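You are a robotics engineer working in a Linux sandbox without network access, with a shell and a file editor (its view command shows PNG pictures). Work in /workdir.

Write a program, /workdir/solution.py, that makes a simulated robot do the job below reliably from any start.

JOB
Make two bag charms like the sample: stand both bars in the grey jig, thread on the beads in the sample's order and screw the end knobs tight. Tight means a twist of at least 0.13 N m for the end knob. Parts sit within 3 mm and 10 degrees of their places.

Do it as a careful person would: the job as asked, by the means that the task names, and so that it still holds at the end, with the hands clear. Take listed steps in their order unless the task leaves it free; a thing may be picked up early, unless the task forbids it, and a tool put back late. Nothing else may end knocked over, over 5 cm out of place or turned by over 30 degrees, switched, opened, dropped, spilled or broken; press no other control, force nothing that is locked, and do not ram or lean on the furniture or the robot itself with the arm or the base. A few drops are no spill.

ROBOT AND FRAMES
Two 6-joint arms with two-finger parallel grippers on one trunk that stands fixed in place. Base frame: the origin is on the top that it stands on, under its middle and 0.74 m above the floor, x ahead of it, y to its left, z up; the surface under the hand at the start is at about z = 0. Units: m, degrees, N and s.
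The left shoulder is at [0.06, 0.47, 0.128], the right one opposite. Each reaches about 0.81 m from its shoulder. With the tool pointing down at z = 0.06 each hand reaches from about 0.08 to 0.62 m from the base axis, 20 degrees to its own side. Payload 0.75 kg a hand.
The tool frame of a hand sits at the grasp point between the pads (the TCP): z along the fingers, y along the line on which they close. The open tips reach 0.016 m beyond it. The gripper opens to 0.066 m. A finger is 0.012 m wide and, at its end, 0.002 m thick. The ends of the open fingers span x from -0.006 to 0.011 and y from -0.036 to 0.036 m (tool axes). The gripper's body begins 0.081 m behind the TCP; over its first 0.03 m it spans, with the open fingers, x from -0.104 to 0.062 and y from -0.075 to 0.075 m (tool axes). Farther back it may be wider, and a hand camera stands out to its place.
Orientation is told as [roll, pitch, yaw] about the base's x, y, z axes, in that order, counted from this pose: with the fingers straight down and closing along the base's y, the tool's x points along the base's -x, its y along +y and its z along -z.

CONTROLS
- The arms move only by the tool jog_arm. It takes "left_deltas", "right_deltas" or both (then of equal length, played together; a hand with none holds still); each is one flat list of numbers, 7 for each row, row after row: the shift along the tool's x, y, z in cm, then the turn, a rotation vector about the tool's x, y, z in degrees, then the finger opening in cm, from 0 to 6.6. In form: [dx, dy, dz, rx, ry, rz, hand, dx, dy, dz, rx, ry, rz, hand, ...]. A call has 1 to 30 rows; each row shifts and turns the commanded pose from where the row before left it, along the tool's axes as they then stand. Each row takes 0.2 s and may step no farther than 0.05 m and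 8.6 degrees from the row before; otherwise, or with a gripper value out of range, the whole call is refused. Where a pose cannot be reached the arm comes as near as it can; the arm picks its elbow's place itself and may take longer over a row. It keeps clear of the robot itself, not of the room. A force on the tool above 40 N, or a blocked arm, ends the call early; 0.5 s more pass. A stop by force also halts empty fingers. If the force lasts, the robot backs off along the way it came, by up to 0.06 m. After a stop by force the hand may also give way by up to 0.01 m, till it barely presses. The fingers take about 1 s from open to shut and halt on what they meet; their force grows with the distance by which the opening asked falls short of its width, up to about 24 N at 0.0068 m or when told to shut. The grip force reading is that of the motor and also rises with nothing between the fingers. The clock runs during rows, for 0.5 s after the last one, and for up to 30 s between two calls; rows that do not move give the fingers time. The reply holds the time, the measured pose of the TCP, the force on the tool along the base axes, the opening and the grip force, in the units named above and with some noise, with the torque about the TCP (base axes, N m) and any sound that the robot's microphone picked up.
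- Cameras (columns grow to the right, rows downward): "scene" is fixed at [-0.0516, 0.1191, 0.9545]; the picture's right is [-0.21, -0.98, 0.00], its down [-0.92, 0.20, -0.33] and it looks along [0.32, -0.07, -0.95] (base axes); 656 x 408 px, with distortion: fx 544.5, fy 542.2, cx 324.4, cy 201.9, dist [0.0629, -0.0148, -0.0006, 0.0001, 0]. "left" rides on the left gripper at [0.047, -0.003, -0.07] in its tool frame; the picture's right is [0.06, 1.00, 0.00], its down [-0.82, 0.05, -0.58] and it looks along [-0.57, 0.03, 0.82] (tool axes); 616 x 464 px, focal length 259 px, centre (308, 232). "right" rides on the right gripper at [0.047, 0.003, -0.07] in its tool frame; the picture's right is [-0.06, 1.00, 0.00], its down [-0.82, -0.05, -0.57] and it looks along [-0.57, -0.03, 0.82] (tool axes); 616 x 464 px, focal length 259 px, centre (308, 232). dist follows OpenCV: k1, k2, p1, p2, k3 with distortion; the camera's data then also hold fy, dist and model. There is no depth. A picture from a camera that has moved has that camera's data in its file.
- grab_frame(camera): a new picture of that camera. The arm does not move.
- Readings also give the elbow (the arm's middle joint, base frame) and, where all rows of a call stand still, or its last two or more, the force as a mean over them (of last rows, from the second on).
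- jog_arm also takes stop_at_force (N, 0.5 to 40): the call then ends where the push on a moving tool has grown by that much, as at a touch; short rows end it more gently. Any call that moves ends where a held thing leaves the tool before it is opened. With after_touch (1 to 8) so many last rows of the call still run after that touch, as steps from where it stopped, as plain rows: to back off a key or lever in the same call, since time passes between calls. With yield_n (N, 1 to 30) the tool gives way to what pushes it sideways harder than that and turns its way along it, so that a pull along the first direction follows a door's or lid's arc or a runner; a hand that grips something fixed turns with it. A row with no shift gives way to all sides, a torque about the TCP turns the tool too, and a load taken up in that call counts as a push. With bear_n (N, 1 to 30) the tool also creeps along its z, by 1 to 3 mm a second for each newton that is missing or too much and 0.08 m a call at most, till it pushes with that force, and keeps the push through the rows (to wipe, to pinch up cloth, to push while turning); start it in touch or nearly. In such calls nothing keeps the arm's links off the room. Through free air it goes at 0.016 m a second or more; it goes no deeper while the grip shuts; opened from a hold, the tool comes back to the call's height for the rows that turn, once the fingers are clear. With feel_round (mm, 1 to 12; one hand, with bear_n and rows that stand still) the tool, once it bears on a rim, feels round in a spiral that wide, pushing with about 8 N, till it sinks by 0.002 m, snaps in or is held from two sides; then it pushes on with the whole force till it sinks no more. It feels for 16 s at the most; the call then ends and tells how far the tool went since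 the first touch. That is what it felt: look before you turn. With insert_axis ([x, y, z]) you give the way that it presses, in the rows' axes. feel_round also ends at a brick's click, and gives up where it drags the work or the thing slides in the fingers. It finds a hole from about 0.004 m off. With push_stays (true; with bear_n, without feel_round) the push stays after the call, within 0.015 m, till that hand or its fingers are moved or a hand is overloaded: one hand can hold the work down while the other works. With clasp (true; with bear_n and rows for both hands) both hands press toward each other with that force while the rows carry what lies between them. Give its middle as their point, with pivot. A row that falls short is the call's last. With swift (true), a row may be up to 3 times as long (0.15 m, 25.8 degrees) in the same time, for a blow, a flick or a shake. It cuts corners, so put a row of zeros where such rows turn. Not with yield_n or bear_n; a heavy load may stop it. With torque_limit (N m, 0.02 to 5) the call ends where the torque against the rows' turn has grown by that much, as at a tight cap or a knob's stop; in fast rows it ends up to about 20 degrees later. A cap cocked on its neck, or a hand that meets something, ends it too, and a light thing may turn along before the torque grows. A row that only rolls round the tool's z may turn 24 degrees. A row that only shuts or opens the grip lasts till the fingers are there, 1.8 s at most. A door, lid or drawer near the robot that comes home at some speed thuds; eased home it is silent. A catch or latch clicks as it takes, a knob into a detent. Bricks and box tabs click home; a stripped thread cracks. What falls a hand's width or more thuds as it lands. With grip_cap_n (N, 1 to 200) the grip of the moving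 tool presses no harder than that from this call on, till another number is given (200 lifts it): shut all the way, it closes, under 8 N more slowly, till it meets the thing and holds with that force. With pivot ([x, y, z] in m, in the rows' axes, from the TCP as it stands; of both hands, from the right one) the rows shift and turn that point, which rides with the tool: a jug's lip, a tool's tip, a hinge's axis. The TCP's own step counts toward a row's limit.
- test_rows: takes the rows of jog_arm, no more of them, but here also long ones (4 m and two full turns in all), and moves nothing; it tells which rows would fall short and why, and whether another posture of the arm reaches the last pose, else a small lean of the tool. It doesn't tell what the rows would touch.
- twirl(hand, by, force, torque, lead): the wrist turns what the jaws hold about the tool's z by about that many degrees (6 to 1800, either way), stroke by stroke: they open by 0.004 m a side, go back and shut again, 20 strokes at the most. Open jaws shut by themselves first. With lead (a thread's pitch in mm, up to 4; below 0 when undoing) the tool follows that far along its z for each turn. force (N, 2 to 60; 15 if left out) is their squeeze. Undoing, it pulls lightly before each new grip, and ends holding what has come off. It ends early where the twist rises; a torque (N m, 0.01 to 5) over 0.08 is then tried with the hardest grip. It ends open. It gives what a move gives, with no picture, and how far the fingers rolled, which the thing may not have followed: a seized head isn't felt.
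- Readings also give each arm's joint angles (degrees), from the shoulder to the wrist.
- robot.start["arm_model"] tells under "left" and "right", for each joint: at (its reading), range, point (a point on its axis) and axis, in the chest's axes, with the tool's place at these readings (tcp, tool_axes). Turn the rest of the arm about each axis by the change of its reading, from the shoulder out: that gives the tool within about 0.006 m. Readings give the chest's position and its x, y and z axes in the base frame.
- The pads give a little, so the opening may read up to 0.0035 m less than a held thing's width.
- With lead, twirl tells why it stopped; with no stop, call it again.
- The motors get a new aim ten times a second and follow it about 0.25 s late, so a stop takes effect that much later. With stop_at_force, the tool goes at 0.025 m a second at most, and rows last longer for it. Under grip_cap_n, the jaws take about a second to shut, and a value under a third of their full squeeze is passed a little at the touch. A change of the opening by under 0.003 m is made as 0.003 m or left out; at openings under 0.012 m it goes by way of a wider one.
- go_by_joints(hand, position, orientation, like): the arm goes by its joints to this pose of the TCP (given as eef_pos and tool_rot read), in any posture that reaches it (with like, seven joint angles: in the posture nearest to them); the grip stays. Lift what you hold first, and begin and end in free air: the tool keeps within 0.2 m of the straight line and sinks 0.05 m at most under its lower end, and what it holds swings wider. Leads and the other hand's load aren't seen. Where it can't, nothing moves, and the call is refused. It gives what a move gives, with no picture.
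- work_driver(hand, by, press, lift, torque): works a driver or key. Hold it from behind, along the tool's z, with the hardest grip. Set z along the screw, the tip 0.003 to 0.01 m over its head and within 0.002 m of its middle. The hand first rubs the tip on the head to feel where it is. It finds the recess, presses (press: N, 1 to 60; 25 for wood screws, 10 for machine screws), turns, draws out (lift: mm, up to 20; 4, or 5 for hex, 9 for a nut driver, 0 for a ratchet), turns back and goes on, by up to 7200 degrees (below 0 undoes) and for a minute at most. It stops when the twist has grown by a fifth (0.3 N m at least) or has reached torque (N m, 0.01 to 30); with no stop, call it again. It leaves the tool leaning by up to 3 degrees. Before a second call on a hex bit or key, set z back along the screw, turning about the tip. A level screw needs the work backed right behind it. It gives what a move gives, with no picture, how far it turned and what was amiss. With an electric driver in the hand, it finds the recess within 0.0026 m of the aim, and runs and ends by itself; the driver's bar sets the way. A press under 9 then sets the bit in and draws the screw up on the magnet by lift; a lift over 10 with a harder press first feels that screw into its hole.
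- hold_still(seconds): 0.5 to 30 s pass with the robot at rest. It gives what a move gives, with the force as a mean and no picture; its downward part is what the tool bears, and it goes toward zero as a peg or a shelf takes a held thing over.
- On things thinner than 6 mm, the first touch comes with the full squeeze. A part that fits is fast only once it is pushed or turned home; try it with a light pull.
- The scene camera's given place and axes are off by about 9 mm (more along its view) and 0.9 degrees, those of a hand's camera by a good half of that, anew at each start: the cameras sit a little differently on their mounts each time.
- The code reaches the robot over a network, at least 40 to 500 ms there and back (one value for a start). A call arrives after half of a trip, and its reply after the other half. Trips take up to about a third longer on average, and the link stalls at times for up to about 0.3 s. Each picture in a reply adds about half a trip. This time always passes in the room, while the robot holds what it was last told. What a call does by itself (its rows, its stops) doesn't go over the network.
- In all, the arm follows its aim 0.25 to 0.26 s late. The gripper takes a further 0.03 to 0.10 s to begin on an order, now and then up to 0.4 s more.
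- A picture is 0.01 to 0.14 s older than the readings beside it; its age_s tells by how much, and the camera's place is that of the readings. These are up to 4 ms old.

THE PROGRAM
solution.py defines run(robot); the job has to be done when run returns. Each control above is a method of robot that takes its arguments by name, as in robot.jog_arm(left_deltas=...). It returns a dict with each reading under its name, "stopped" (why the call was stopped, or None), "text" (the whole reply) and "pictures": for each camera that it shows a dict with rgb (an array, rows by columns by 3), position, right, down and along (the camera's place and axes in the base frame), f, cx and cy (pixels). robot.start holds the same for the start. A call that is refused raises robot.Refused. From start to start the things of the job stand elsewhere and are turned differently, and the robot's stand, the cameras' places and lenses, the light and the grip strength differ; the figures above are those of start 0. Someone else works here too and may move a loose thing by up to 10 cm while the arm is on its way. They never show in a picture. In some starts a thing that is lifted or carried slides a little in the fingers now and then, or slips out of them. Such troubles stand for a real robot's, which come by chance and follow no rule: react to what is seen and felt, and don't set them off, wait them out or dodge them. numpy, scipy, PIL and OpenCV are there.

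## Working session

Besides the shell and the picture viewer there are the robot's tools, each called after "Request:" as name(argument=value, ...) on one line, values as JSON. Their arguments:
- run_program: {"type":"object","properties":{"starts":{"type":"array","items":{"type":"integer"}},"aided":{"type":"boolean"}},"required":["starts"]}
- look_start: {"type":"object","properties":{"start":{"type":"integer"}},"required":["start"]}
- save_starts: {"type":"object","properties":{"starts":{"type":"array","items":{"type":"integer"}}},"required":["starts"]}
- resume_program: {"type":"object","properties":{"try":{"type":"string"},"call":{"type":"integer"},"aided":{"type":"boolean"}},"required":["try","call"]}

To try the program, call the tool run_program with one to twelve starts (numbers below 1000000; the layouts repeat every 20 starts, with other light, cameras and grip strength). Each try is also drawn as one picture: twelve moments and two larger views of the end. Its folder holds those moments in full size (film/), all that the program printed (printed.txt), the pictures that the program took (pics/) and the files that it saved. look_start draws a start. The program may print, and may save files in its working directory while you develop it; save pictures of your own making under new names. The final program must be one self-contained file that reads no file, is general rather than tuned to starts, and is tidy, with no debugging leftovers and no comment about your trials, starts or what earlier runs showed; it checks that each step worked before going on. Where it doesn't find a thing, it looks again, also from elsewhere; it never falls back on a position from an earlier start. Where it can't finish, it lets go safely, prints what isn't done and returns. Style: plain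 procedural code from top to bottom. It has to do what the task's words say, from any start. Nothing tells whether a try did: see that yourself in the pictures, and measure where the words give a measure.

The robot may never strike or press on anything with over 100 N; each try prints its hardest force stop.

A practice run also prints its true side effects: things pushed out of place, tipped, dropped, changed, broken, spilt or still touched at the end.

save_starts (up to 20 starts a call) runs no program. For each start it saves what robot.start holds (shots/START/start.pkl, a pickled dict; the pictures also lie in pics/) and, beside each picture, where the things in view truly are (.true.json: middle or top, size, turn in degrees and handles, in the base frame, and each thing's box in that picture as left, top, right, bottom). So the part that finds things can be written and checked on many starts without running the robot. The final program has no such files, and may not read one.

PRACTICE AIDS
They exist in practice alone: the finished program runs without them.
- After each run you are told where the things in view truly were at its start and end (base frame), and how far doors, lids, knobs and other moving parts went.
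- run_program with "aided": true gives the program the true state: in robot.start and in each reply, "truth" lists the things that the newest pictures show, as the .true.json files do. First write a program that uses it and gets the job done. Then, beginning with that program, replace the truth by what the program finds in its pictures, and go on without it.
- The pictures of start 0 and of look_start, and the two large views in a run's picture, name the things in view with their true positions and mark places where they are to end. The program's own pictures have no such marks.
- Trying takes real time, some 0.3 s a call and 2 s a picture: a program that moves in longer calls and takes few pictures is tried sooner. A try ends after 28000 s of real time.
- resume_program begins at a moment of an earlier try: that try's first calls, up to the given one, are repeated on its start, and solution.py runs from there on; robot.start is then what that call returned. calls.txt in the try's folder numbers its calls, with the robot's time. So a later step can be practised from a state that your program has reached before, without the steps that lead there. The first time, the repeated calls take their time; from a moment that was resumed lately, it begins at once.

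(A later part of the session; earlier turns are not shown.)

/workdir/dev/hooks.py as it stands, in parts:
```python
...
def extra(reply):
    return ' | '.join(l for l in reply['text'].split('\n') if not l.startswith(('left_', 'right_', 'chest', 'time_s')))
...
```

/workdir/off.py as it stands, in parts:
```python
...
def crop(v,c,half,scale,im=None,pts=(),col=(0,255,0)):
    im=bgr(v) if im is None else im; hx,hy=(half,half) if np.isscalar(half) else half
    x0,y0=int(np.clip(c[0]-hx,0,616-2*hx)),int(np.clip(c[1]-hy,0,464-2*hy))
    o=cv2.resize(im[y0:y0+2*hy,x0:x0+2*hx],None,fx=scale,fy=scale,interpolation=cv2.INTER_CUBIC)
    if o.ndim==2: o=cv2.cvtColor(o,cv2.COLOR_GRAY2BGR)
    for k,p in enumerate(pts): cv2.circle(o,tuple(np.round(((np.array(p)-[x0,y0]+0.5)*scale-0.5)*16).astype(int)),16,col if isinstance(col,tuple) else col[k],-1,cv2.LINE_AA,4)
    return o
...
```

```bash
cd /workdir && python - <<'E'
import glob,re
for s in range(160,172):
    f=sorted(glob.glob(f'runs/093_start{s}/pics/*.png'), key=lambda p:int(p.split('/')[-1].split('_')[0]))
    items=[(int(p.split('/')[-1].split('_')[0]),p.split('_')[-1][0]) for p in f][3:]
    # group by gaps > 9
    out=[];cur=[items[0]]
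    for a in items[1:]:
        if a[0]-cur[-1][0]>9 or a[1]!=cur[-1][1]:
            out.append(cur);cur=[a]
        else: cur.append(a)
    out.append(cur)
    calls=open(f'runs/093_start{s}/calls.txt').read()
    print(s,len(items),' '.join(f'{g[0][1]}{len(g)}@{g[0][0]}' for g in out),'| hold',calls.count('hold_still'))
E
```

```text
160 115 r16@4 l12@46 r2@78 r2@91 r3@107 r2@122 r1@139 l5@143 l6@174 l6@208 l6@238 l6@265 l6@295 l6@322 l6@350 l9@378 l6@415 l1@443 r5@447 r1@472 r6@633 r1@661 r1@822 | hold 0
161 112 r16@4 l12@45 r2@77 r2@89 r3@106 r2@121 r1@137 l5@141 l6@169 l6@198 l6@229 l6@258 l6@286 l6@317 l6@346 l6@373 l6@405 l1@436 r5@439 r1@462 r6@634 r1@661 r1@833 | hold 0
162 113 r16@4 l12@47 r2@80 r2@94 r3@111 r2@125 r1@142 l5@146 l6@172 l6@203 l6@233 l6@265 l7@296 l6@327 l6@356 l6@384 l6@414 l1@442 r5@446 r1@470 r6@677 r1@702 r1@883 | hold 0
163 116 r16@4 l12@46 r2@78 r2@90 r3@107 r2@122 r1@138 l5@142 l6@174 l7@204 l6@235 l6@263 l6@296 l6@325 l6@356 l6@385 l6@415 l1@445 r5@448 r1@473 r6@638 r3@666 r1@684 r1@850 | hold 0
164 114 r16@4 l12@46 r2@78 r2@90 r3@107 r2@123 r1@139 l5@144 l6@175 l6@206 l6@238 l6@267 l7@298 l6@331 l6@359 l6@388 l6@417 l1@445 r5@449 r1@472 r7@692 r1@720 r1@930 | hold 1
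165 116 r16@4 l12@45 r2@76 r2@88 r3@105 r2@120 r1@136 l5@140 l6@167 l6@198 l7@226 l6@259 l6@287 l7@318 l6@348 l7@379 l6@410 l1@440 r5@443 r1@469 r7@643 r1@674 r1@842 | hold 0
166 114 r16@4 l12@47 r2@79 r2@91 r3@108 r2@123 r1@139 l5@143 l6@173 l6@203 l6@233 l6@264 l7@293 l6@325 l6@355 l6@384 l6@414 l1@445 r6@449 r1@476 r6@633 r1@660 r1@875 | hold 0
167 116 r16@3 l12@45 r2@77 r2@92 r3@108 r2@123 r1@139 l5@144 l6@173 l7@203 l6@235 l6@265 l6@294 l6@323 l6@352 l9@381 l6@419 l1@448 r5@452 r1@476 r6@684 r1@709 r1@906 | hold 1
168 114 r16@4 l12@46 r2@78 r2@90 r3@107 r2@122 r1@139 l5@144 l6@172 l6@203 l6@234 l6@265 l6@293 l6@324 l6@354 l6@384 l8@414 l1@448 r5@451 r1@477 r6@652 r1@678 r1@852 | hold 0
169 113 r16@4 l12@47 r2@79 r2@91 r3@108 r2@123 r1@139 l5@143 l6@171 l6@201 l6@231 l6@262 l6@292 l6@325 l6@354 l6@384 l6@412 l1@444 r5@447 r1@474 r7@645 r1@673 r1@913 | hold 0
170 115 r16@4 l12@45 r2@77 r2@89 r3@106 r2@120 r1@137 l5@141 l6@168 l1@195 l6@214 l7@245 l7@278 l6@310 l6@340 l6@373 l6@404 l6@435 l1@462 r5@465 r1@491 r6@693 r1@721 r1@930 | hold 0
171 116 r16@4 l12@46 r2@78 r2@90 r3@107 r2@121 r1@138 l6@143 l6@175 l6@206 l6@236 l6@265 l6@294 l6@324 l6@353 l8@382 l6@417 l1@447 r6@450 r1@478 r6@726 l1@756 l1@946 | hold 0
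```

```bash
cd /workdir && python - <<'E'
import glob
from PIL import Image, ImageDraw
def pics(s,a,b):
    f=sorted(glob.glob(f'runs/093_start{s}/pics/*.png'), key=lambda p:int(p.split('/')[-1].split('_')[0]))
    return [p for p in f if a<=int(p.split('/')[-1].split('_')[0])<=b]
rows=[(160,378,415),(167,381,419),(168,414,448),(171,382,417),(163,638,684),(170,176,216)]
W,H=200,170
im=Image.new('RGB',(W*10,H*len(rows)))
d=ImageDraw.Draw(im)
for r,(s,a,b) in enumerate(rows):
    for c,p in enumerate(pics(s,a,b)[:10]):
        im.paste(Image.open(p).convert('RGB').crop((158,60,458,315)).resize((W,H)),(c*W,r*H))
        d.text((c*W+2,r*H+2),f"{s} {p.split('/')[-1][:-4]}",fill=(255,0,0))
im.save('v/extra.png')
E
```

```text
(no output)
```

View /workdir/v/extra.png

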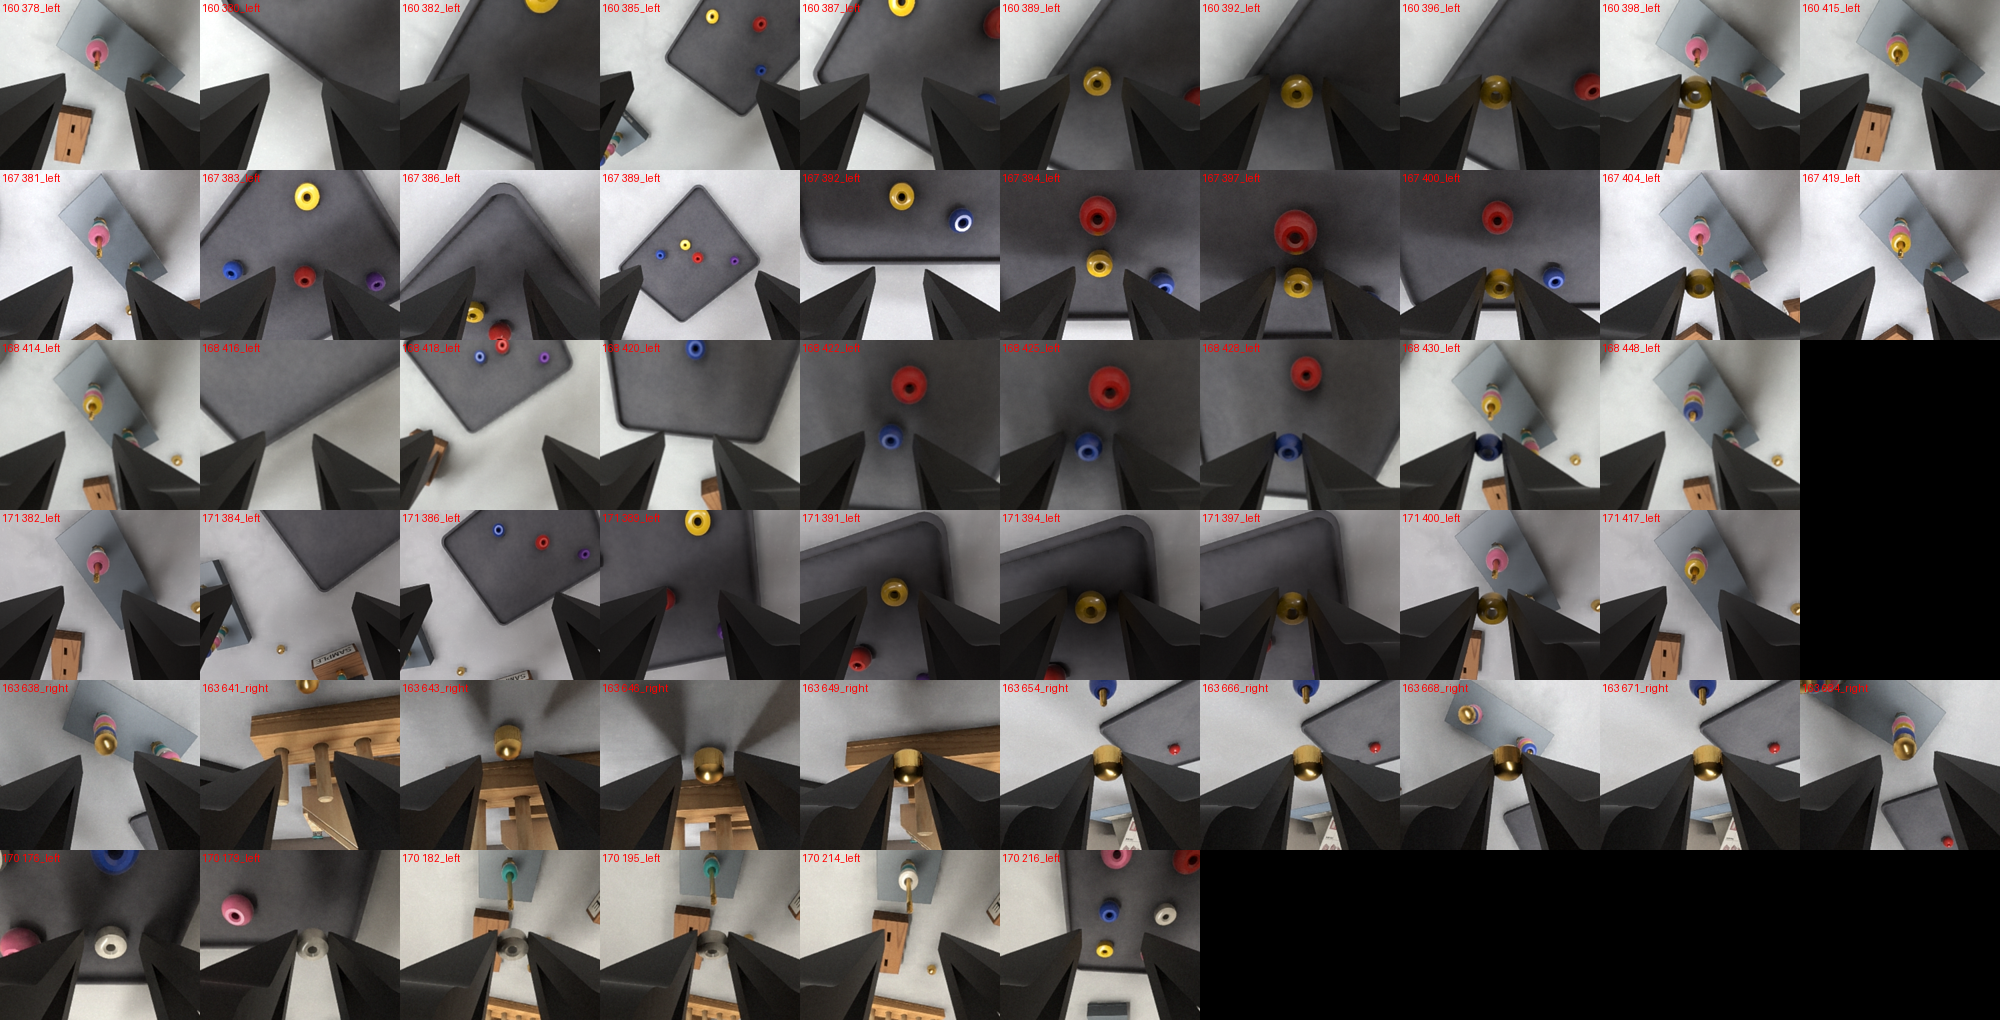

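Request:
run_program(starts=[172,173,174,175,176,177,178,179], aided=false)

```text
start 172: the program ran to its end; ended at 1107 s after 854 calls; force stops 0; side effects: none; picture: runs/094_start172/film.png
truly, at the start (base frame, m): beading jig middle [0.159, -0.142, 0.012], turned -95.0 degrees; charm bar middle [0.302, -0.057, 0.055], turned -73.0 degrees; teal bead middle [0.247, 0.191, 0.011], turned 72.0 degrees; white bead middle [0.221, 0.109, 0.009], turned 72.0 degrees; pink bead middle [0.159, 0.219, 0.012], turned 72.0 degrees; yellow bead middle [0.133, 0.137, 0.009], turned 72.0 degrees; blue bead middle [0.146, 0.178, 0.011], turned 72.0 degrees; charm bar middle [0.317, -0.105, 0.055], turned -73.0 degrees; teal bead middle [0.216, 0.246, 0.011], turned 72.0 degrees; white bead middle [0.19, 0.164, 0.009], turned 72.0 degrees; pink bead middle [0.177, 0.123, 0.012], turned 72.0 degrees; yellow bead middle [0.172, 0.26, 0.009], turned 72.0 degrees; blue bead middle [0.234, 0.15, 0.011], turned 72.0 degrees; end knob middle [0.247, -0.172, 0.008], turned 104.0 degrees; end knob middle [0.2, -0.29, 0.008], turned 171.0 degrees; sample charm middle [0.421, -0.007, 0.075], turned -69.0 degrees
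truly, at the end (base frame, m): beading jig middle [0.159, -0.142, 0.012], turned -95.0 degrees; charm bar middle [0.162, -0.107, 0.057], turned -98.0 degrees; teal bead middle [0.163, -0.106, 0.04], turned 104.0 degrees; white bead middle [0.155, -0.176, 0.052], turned 112.0 degrees; pink bead middle [0.161, -0.106, 0.065], turned 70.0 degrees; yellow bead middle [0.155, -0.176, 0.078], turned 110.0 degrees; blue bead middle [0.155, -0.176, 0.089], turned 86.0 degrees; charm bar middle [0.156, -0.176, 0.057], turned -97.0 degrees; teal bead middle [0.156, -0.177, 0.04], turned 87.0 degrees; white bead middle [0.162, -0.107, 0.052], turned 104.0 degrees; pink bead middle [0.156, -0.177, 0.065], turned 130.0 degrees; yellow bead middle [0.162, -0.106, 0.078], turned 44.0 degrees; blue bead middle [0.162, -0.106, 0.089], turned 33.0 degrees; end knob middle [0.156, -0.176, 0.104], turned 92.0 degrees; end knob middle [0.162, -0.107, 0.104], turned 25.0 degrees; rack side middle [0.312, -0.455, 0.085], turned -90.0 degrees
Charm 1 is done.
Charm 2 is done.

start 173: the program ran to its end; ended at 1057 s after 863 calls; force stops 0; side effects: none; picture: runs/094_start173/film.png
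truly, at the start (base frame, m): beading jig middle [0.245, -0.017, 0.012], turned 177.0 degrees; charm bar middle [0.351, -0.183, 0.055], turned -66.0 degrees; teal bead middle [0.289, 0.223, 0.011], turned 127.0 degrees; white bead middle [0.341, 0.154, 0.009], turned 127.0 degrees; pink bead middle [0.215, 0.168, 0.012], turned 127.0 degrees; yellow bead middle [0.267, 0.099, 0.009], turned 127.0 degrees; blue bead middle [0.241, 0.133, 0.011], turned 127.0 degrees; charm bar middle [0.372, -0.228, 0.055], turned -66.0 degrees; teal bead middle [0.226, 0.23, 0.011], turned 127.0 degrees; white bead middle [0.278, 0.161, 0.009], turned 127.0 degrees; pink bead middle [0.304, 0.127, 0.012], turned 127.0 degrees; yellow bead middle [0.189, 0.202, 0.009], turned 127.0 degrees; blue bead middle [0.315, 0.189, 0.011], turned 127.0 degrees; end knob middle [0.161, -0.094, 0.008], turned 157.0 degrees; end knob middle [0.261, -0.288, 0.008], turned 169.0 degrees; sample charm middle [0.395, -0.066, 0.075], turned -119.0 degrees
truly, at the end (base frame, m): beading jig middle [0.245, -0.017, 0.012], turned 176.0 degrees; charm bar middle [0.21, -0.015, 0.057], turned -5.0 degrees; teal bead middle [0.211, -0.014, 0.04], turned 107.0 degrees; white bead middle [0.211, -0.014, 0.052], turned 83.0 degrees; pink bead middle [0.21, -0.014, 0.065], turned 157.0 degrees; yellow bead middle [0.211, -0.014, 0.078], turned 57.0 degrees; blue bead middle [0.28, -0.019, 0.089], turned 109.0 degrees; charm bar middle [0.28, -0.019, 0.057], turned -5.0 degrees; teal bead middle [0.28, -0.02, 0.04], turned 120.0 degrees; white bead middle [0.281, -0.019, 0.052], turned 123.0 degrees; pink bead middle [0.28, -0.019, 0.065], turned 156.0 degrees; yellow bead middle [0.281, -0.019, 0.078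], turned 112.0 degrees; blue bead middle [0.211, -0.014, 0.089], turned 79.0 degrees; end knob middle [0.28, -0.019, 0.104], turned -41.0 degrees; end knob middle [0.21, -0.015, 0.104], turned 150.0 degrees; rack side middle [0.312, -0.455, 0.085], turned -90.0 degrees
Charm 1 is done.
Charm 2 is done.

start 174: the program ran to its end; ended at 474 s after 438 calls; force stops 0; side effects: none; picture: runs/094_start174/film.png
truly, at the start (base frame, m): beading jig middle [0.168, -0.04, 0.012], turned -30.0 degrees; charm bar middle [0.224, -0.159, 0.055], turned -57.0 degrees; teal bead middle [0.46, 0.189, 0.011], turned 85.0 degrees; white bead middle [0.452, 0.103, 0.009], turned 85.0 degrees; pink bead middle [0.368, 0.197, 0.012], turned 85.0 degrees; yellow bead middle [0.36, 0.112, 0.009], turned 85.0 degrees; blue bead middle [0.364, 0.155, 0.011], turned 85.0 degrees; charm bar middle [0.251, -0.201, 0.055], turned -57.0 degrees; teal bead middle [0.418, 0.236, 0.011], turned 85.0 degrees; white bead middle [0.41, 0.15, 0.009], turned 85.0 degrees; pink bead middle [0.406, 0.108, 0.012], turned 85.0 degrees; yellow bead middle [0.372, 0.24, 0.009], turned 85.0 degrees; blue bead middle [0.456, 0.146, 0.011], turned 85.0 degrees; end knob middle [0.383, -0.104, 0.008], turned 164.0 degrees; end knob middle [0.306, -0.316, 0.008], turned 171.0 degrees; sample charm middle [0.469, -0.054, 0.075], turned -124.0 degrees
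truly, at the end (base frame, m): beading jig middle [0.168, -0.04, 0.012], turned -30.0 degrees; charm bar middle [0.138, -0.023, 0.057], turned 150.0 degrees; teal bead middle [0.138, -0.023, 0.04], turned 36.0 degrees; white bead middle [0.279, -0.015, 0.008], turned -132.0 degrees; pink bead middle [0.292, -0.022, 0.01], turned -117.0 degrees; yellow bead middle [0.138, -0.023, 0.078], turned 74.0 degrees; blue bead middle [0.138, -0.022, 0.089], turned 49.0 degrees; charm bar middle [0.282, -0.017, 0.009], turned 64.0 degrees; teal bead middle [0.268, -0.01, 0.007], turned 65.0 degrees; white bead middle [0.138, -0.023, 0.052], turned 81.0 degrees; pink bead middle [0.138, -0.022, 0.065], turned 40.0 degrees; yellow bead middle [0.304, -0.027, 0.008], turned -117.0 degrees; blue bead middle [0.315, -0.032, 0.009], turned -116.0 degrees; end knob middle [0.328, -0.039, 0.01], turned 65.0 degrees; end knob middle [0.306, -0.316, 0.008], turned 171.0 degrees; rack side middle [0.312, -0.455, 0.085], turned -90.0 degrees
Stopped, as a bar no longer stands in the jig.
Charm 1 is not done: its bar does not stand in the jig, it has no tight knob.
Charm 2 is not done: it has no tight knob.

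start 175: the program ran to its end; ended at 1246 s after 792 calls; force stops 0; side effects: none; picture: runs/094_start175/film.png
truly, at the start (base frame, m): beading jig middle [0.206, -0.055, 0.012], turned -160.0 degrees; charm bar middle [0.175, -0.171, 0.055], turned -122.0 degrees; teal bead middle [0.246, 0.179, 0.011], turned 117.0 degrees; white bead middle [0.285, 0.102, 0.009], turned 117.0 degrees; pink bead middle [0.164, 0.137, 0.012], turned 117.0 degrees; yellow bead middle [0.203, 0.061, 0.009], turned 117.0 degrees; blue bead middle [0.183, 0.099, 0.011], turned 117.0 degrees; charm bar middle [0.148, -0.213, 0.055], turned -122.0 degrees; teal bead middle [0.185, 0.197, 0.011], turned 117.0 degrees; white bead middle [0.224, 0.12, 0.009], turned 117.0 degrees; pink bead middle [0.244, 0.082, 0.012], turned 117.0 degrees; yellow bead middle [0.144, 0.176, 0.009], turned 117.0 degrees; blue bead middle [0.265, 0.141, 0.011], turned 117.0 degrees; end knob middle [0.246, -0.198, 0.008], turned -50.0 degrees; end knob middle [0.326, -0.271, 0.008], turned 51.0 degrees; sample charm middle [0.402, -0.021, 0.075], turned -126.0 degrees
truly, at the end (base frame, m): beading jig middle [0.206, -0.055, 0.012], turned -160.0 degrees; charm bar middle [0.239, -0.042, 0.057], turned -160.0 degrees; teal bead middle [0.239, -0.043, 0.04], turned 90.0 degrees; white bead middle [0.239, -0.042, 0.052], turned 94.0 degrees; pink bead middle [0.239, -0.042, 0.065], turned 91.0 degrees; yellow bead middle [0.239, -0.042, 0.078], turned -111.0 degrees; blue bead middle [0.24, -0.042, 0.089], turned 103.0 degrees; charm bar middle [0.173, -0.067, 0.057], turned -162.0 degrees; teal bead middle [0.174, -0.067, 0.04], turned 53.0 degrees; white bead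 middle [0.173, -0.067, 0.052], turned 97.0 degrees; pink bead middle [0.174, -0.067, 0.065], turned 35.0 degrees; yellow bead middle [0.174, -0.067, 0.078], turned 109.0 degrees; blue bead middle [0.174, -0.067, 0.089], turned 77.0 degrees; end knob middle [0.173, -0.067, 0.104], turned -80.0 degrees; end knob middle [0.239, -0.042, 0.104], turned 8.0 degrees; rack side middle [0.312, -0.455, 0.085], turned -90.0 degrees
Charm 1 is done.
Charm 2 is done.

start 176: the program ran to its end; ended at 960 s after 799 calls; force stops 0; side effects: none; picture: runs/094_start176/film.png
truly, at the start (base frame, m): beading jig middle [0.165, -0.053, 0.012], turned 26.0 degrees; charm bar middle [0.148, -0.155, 0.055], turned -101.0 degrees; teal bead middle [0.248, 0.149, 0.011], turned 58.0 degrees; white bead middle [0.203, 0.076, 0.009], turned 58.0 degrees; pink bead middle [0.17, 0.197, 0.012], turned 58.0 degrees; yellow bead middle [0.125, 0.125, 0.009], turned 58.0 degrees; blue bead middle [0.148, 0.161, 0.011], turned 58.0 degrees; charm bar middle [0.139, -0.204, 0.055], turned -101.0 degrees; teal bead middle [0.232, 0.209, 0.011], turned 58.0 degrees; white bead middle [0.187, 0.137, 0.009], turned 58.0 degrees; pink bead middle [0.164, 0.1, 0.012], turned 58.0 degrees; yellow bead middle [0.193, 0.234, 0.009], turned 58.0 degrees; blue bead middle [0.226, 0.112, 0.011], turned 58.0 degrees; end knob middle [0.247, -0.163, 0.008], turned 55.0 degrees; end knob middle [0.247, -0.292, 0.008], turned -86.0 degrees; sample charm middle [0.409, -0.093, 0.075], turned -59.0 degrees
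truly, at the end (base frame, m): beading jig middle [0.165, -0.053, 0.012], turned 25.0 degrees; charm bar middle [0.197, -0.038, 0.057], turned -156.0 degrees; teal bead middle [0.197, -0.038, 0.04], turned 99.0 degrees; white bead middle [0.197, -0.037, 0.052], turned 129.0 degrees; pink bead middle [0.197, -0.038, 0.065], turned 54.0 degrees; yellow bead middle [0.133, -0.068, 0.078], turned 38.0 degrees; blue bead middle [0.133, -0.068, 0.089], turned 40.0 degrees; charm bar middle [0.134, -0.068, 0.057], turned -157.0 degrees; teal bead middle [0.134, -0.069, 0.04], turned 72.0 degrees; white bead middle [0.133, -0.068, 0.052], turned 89.0 degrees; pink bead middle [0.133, -0.068, 0.065], turned 28.0 degrees; yellow bead middle [0.196, -0.037, 0.078], turned 35.0 degrees; blue bead middle [0.197, -0.037, 0.089], turned 35.0 degrees; end knob middle [0.134, -0.068, 0.104], turned 20.0 degrees; end knob middle [0.197, -0.038, 0.104], turned -144.0 degrees; rack side middle [0.262, -0.455, 0.085], turned -90.0 degrees
Charm 1 is done.
Charm 2 is done.

start 177: the program ran to its end; ended at 840 s after 631 calls; force stops 0; side effects: none; picture: runs/094_start177/film.png
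truly, at the start (base frame, m): beading jig middle [0.201, -0.018, 0.012], turned -175.0 degrees; charm bar middle [0.275, -0.114, 0.055], turned -73.0 degrees; teal bead middle [0.357, 0.29, 0.011], turned 113.0 degrees; white bead middle [0.391, 0.211, 0.009], turned 113.0 degrees; pink bead middle [0.272, 0.253, 0.012], turned 113.0 degrees; yellow bead middle [0.306, 0.174, 0.009], turned 113.0 degrees; blue bead middle [0.289, 0.214, 0.011], turned 113.0 degrees; charm bar middle [0.29, -0.161, 0.055], turned -73.0 degrees; teal bead middle [0.298, 0.311, 0.011], turned 113.0 degrees; white bead middle [0.332, 0.232, 0.009], turned 113.0 degrees; pink bead middle [0.349, 0.192, 0.012], turned 113.0 degrees; yellow bead middle [0.255, 0.293, 0.009], turned 113.0 degrees; blue bead middle [0.374, 0.25, 0.011], turned 113.0 degrees; end knob middle [0.383, -0.102, 0.008], turned 97.0 degrees; end knob middle [0.211, -0.131, 0.008], turned 79.0 degrees; rack side middle [0.312, -0.475, 0.085], turned -90.0 degrees
truly, at the end (base frame, m): beading jig middle [0.201, -0.018, 0.012], turned -175.0 degrees; charm bar middle [0.233, -0.069, 0.022], turned 170.0 degrees; teal bead middle [0.167, -0.021, 0.04], turned 71.0 degrees; white bead middle [0.165, -0.021, 0.052], turned 62.0 degrees; pink bead middle [0.166, -0.021, 0.065], turned 86.0 degrees; yellow bead middle [0.238, -0.013, 0.029], turned -124.0 degrees; blue bead middle [0.29, 0.214, 0.011], turned 114.0 degrees; charm bar middle [0.166, -0.021, 0.057], turned -176.0 degrees; teal bead middle [0.232, -0.082, 0.017], turned -96.0 degrees; white bead middle [0.23, -0.093, 0.013], turned -45.0 degrees; pink bead middle [0.229, -0.106, 0.01], turned -18.0 degrees; yellow bead middle [0.166, -0.021, 0.078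], turned 47.0 degrees; blue bead middle [0.166, -0.022, 0.089], turned 58.0 degrees; end knob middle [0.383, -0.102, 0.008], turned 97.0 degrees; end knob middle [0.211, -0.131, 0.008], turned 79.0 degrees; rack side middle [0.312, -0.405, 0.085], turned -90.0 degrees
Trying again, as a yellow bead sits askew in the fingers.
Trying again, as a yellow bead has not got onto its bar.
Trying again, as a yellow bead has not got onto its bar.
Trying again, as a yellow bead has not got onto its bar.
Trying again, as no yellow bead is to be seen within reach.
Stopped, as no yellow bead is to be seen within reach.
Charm 1 is not done: it has no tight knob.
Charm 2 is not done: it lacks beads, it has no tight knob.

start 178: the program ran to its end; ended at 1115 s after 858 calls; force stops 0; side effects: none; picture: runs/094_start178/film.png
truly, at the start (base frame, m): beading jig middle [0.291, -0.018, 0.012], turned -105.0 degrees; charm bar middle [0.308, -0.186, 0.055], turned -78.0 degrees; teal bead middle [0.27, 0.211, 0.011], turned 67.0 degrees; white bead middle [0.237, 0.131, 0.009], turned 67.0 degrees; pink bead middle [0.185, 0.246, 0.012], turned 67.0 degrees; yellow bead middle [0.152, 0.167, 0.009], turned 67.0 degrees; blue bead middle [0.169, 0.206, 0.011], turned 67.0 degrees; charm bar middle [0.319, -0.235, 0.055], turned -78.0 degrees; teal bead middle [0.244, 0.268, 0.011], turned 67.0 degrees; white bead middle [0.211, 0.189, 0.009], turned 67.0 degrees; pink bead middle [0.194, 0.149, 0.012], turned 67.0 degrees; yellow bead middle [0.202, 0.286, 0.009], turned 67.0 degrees; blue bead middle [0.253, 0.171, 0.011], turned 67.0 degrees; end knob middle [0.173, -0.094, 0.008], turned -87.0 degrees; end knob middle [0.036, -0.264, 0.008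], turned -16.0 degrees; rack side middle [0.262, -0.455, 0.085], turned -90.0 degrees
truly, at the end (base frame, m): beading jig middle [0.291, -0.018, 0.012], turned -105.0 degrees; charm bar middle [0.3, 0.016, 0.057], turned -107.0 degrees; teal bead middle [0.3, 0.016, 0.04], turned 77.0 degrees; white bead middle [0.3, 0.016, 0.052], turned 82.0 degrees; pink bead middle [0.3, 0.015, 0.065], turned 136.0 degrees; yellow bead middle [0.282, -0.051, 0.078], turned 80.0 degrees; blue bead middle [0.282, -0.051, 0.089], turned 54.0 degrees; charm bar middle [0.282, -0.052, 0.057], turned -107.0 degrees; teal bead middle [0.283, -0.052, 0.04], turned 105.0 degrees; white bead middle [0.282, -0.052, 0.052], turned 78.0 degrees; pink bead middle [0.282, -0.051, 0.065], turned 37.0 degrees; yellow bead middle [0.3, 0.016, 0.078], turned 28.0 degrees; blue bead middle [0.3, 0.016, 0.089], turned 46.0 degrees; end knob middle [0.3, 0.016, 0.104], turned -152.0 degrees; end knob middle [0.282, -0.052, 0.104], turned -111.0 degrees; rack side middle [0.262, -0.455, 0.085], turned -90.0 degrees
Charm 1 is done.
Charm 2 is done.

start 179: the program ran to its end; ended at 1054 s after 811 calls; force stops 0; side effects: none; picture: runs/094_start179/film.png
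truly, at the start (base frame, m): beading jig middle [0.237, -0.041, 0.012], turned 122.0 degrees; charm bar middle [0.246, -0.213, 0.055], turned -98.0 degrees; teal bead middle [0.245, 0.196, 0.011], turned 88.0 degrees; white bead middle [0.242, 0.11, 0.009], turned 88.0 degrees; pink bead middle [0.153, 0.199, 0.012], turned 88.0 degrees; yellow bead middle [0.151, 0.113, 0.009], turned 88.0 degrees; blue bead middle [0.152, 0.156, 0.011], turned 88.0 degrees; charm bar middle [0.239, -0.263, 0.055], turned -98.0 degrees; teal bead middle [0.2, 0.24, 0.011], turned 88.0 degrees; white bead middle [0.198, 0.154, 0.009], turned 88.0 degrees; pink bead middle [0.197, 0.111, 0.012], turned 88.0 degrees; yellow bead middle [0.154, 0.241, 0.009], turned 88.0 degrees; blue bead middle [0.244, 0.153, 0.011], turned 88.0 degrees; end knob middle [0.288, -0.15, 0.008], turned -26.0 degrees; end knob middle [0.327, -0.283, 0.008], turned -123.0 degrees; rack side middle [0.312, -0.455, 0.085], turned -90.0 degrees
truly, at the end (base frame, m): beading jig middle [0.237, -0.041, 0.012], turned 122.0 degrees; charm bar middle [0.219, -0.011, 0.057], turned -61.0 degrees; teal bead middle [0.219, -0.012, 0.04], turned 68.0 degrees; white bead middle [0.255, -0.07, 0.052], turned 92.0 degrees; pink bead middle [0.218, -0.012, 0.065], turned 120.0 degrees; yellow bead middle [0.256, -0.071, 0.078], turned 79.0 degrees; blue bead middle [0.255, -0.07, 0.089], turned 56.0 degrees; charm bar middle [0.255, -0.07, 0.057], turned -61.0 degrees; teal bead middle [0.255, -0.07, 0.04], turned 96.0 degrees; white bead middle [0.218, -0.012, 0.052], turned 96.0 degrees; pink bead middle [0.255, -0.071, 0.065], turned 127.0 degrees; yellow bead middle [0.218, -0.012, 0.078], turned 73.0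 degrees; blue bead middle [0.219, -0.012, 0.089], turned 64.0 degrees; end knob middle [0.255, -0.07, 0.104], turned 59.0 degrees; end knob middle [0.219, -0.011, 0.104], turned 122.0 degrees; rack side middle [0.312, -0.455, 0.085], turned -90.0 degrees
Charm 1 is done.
Charm 2 is done.
```

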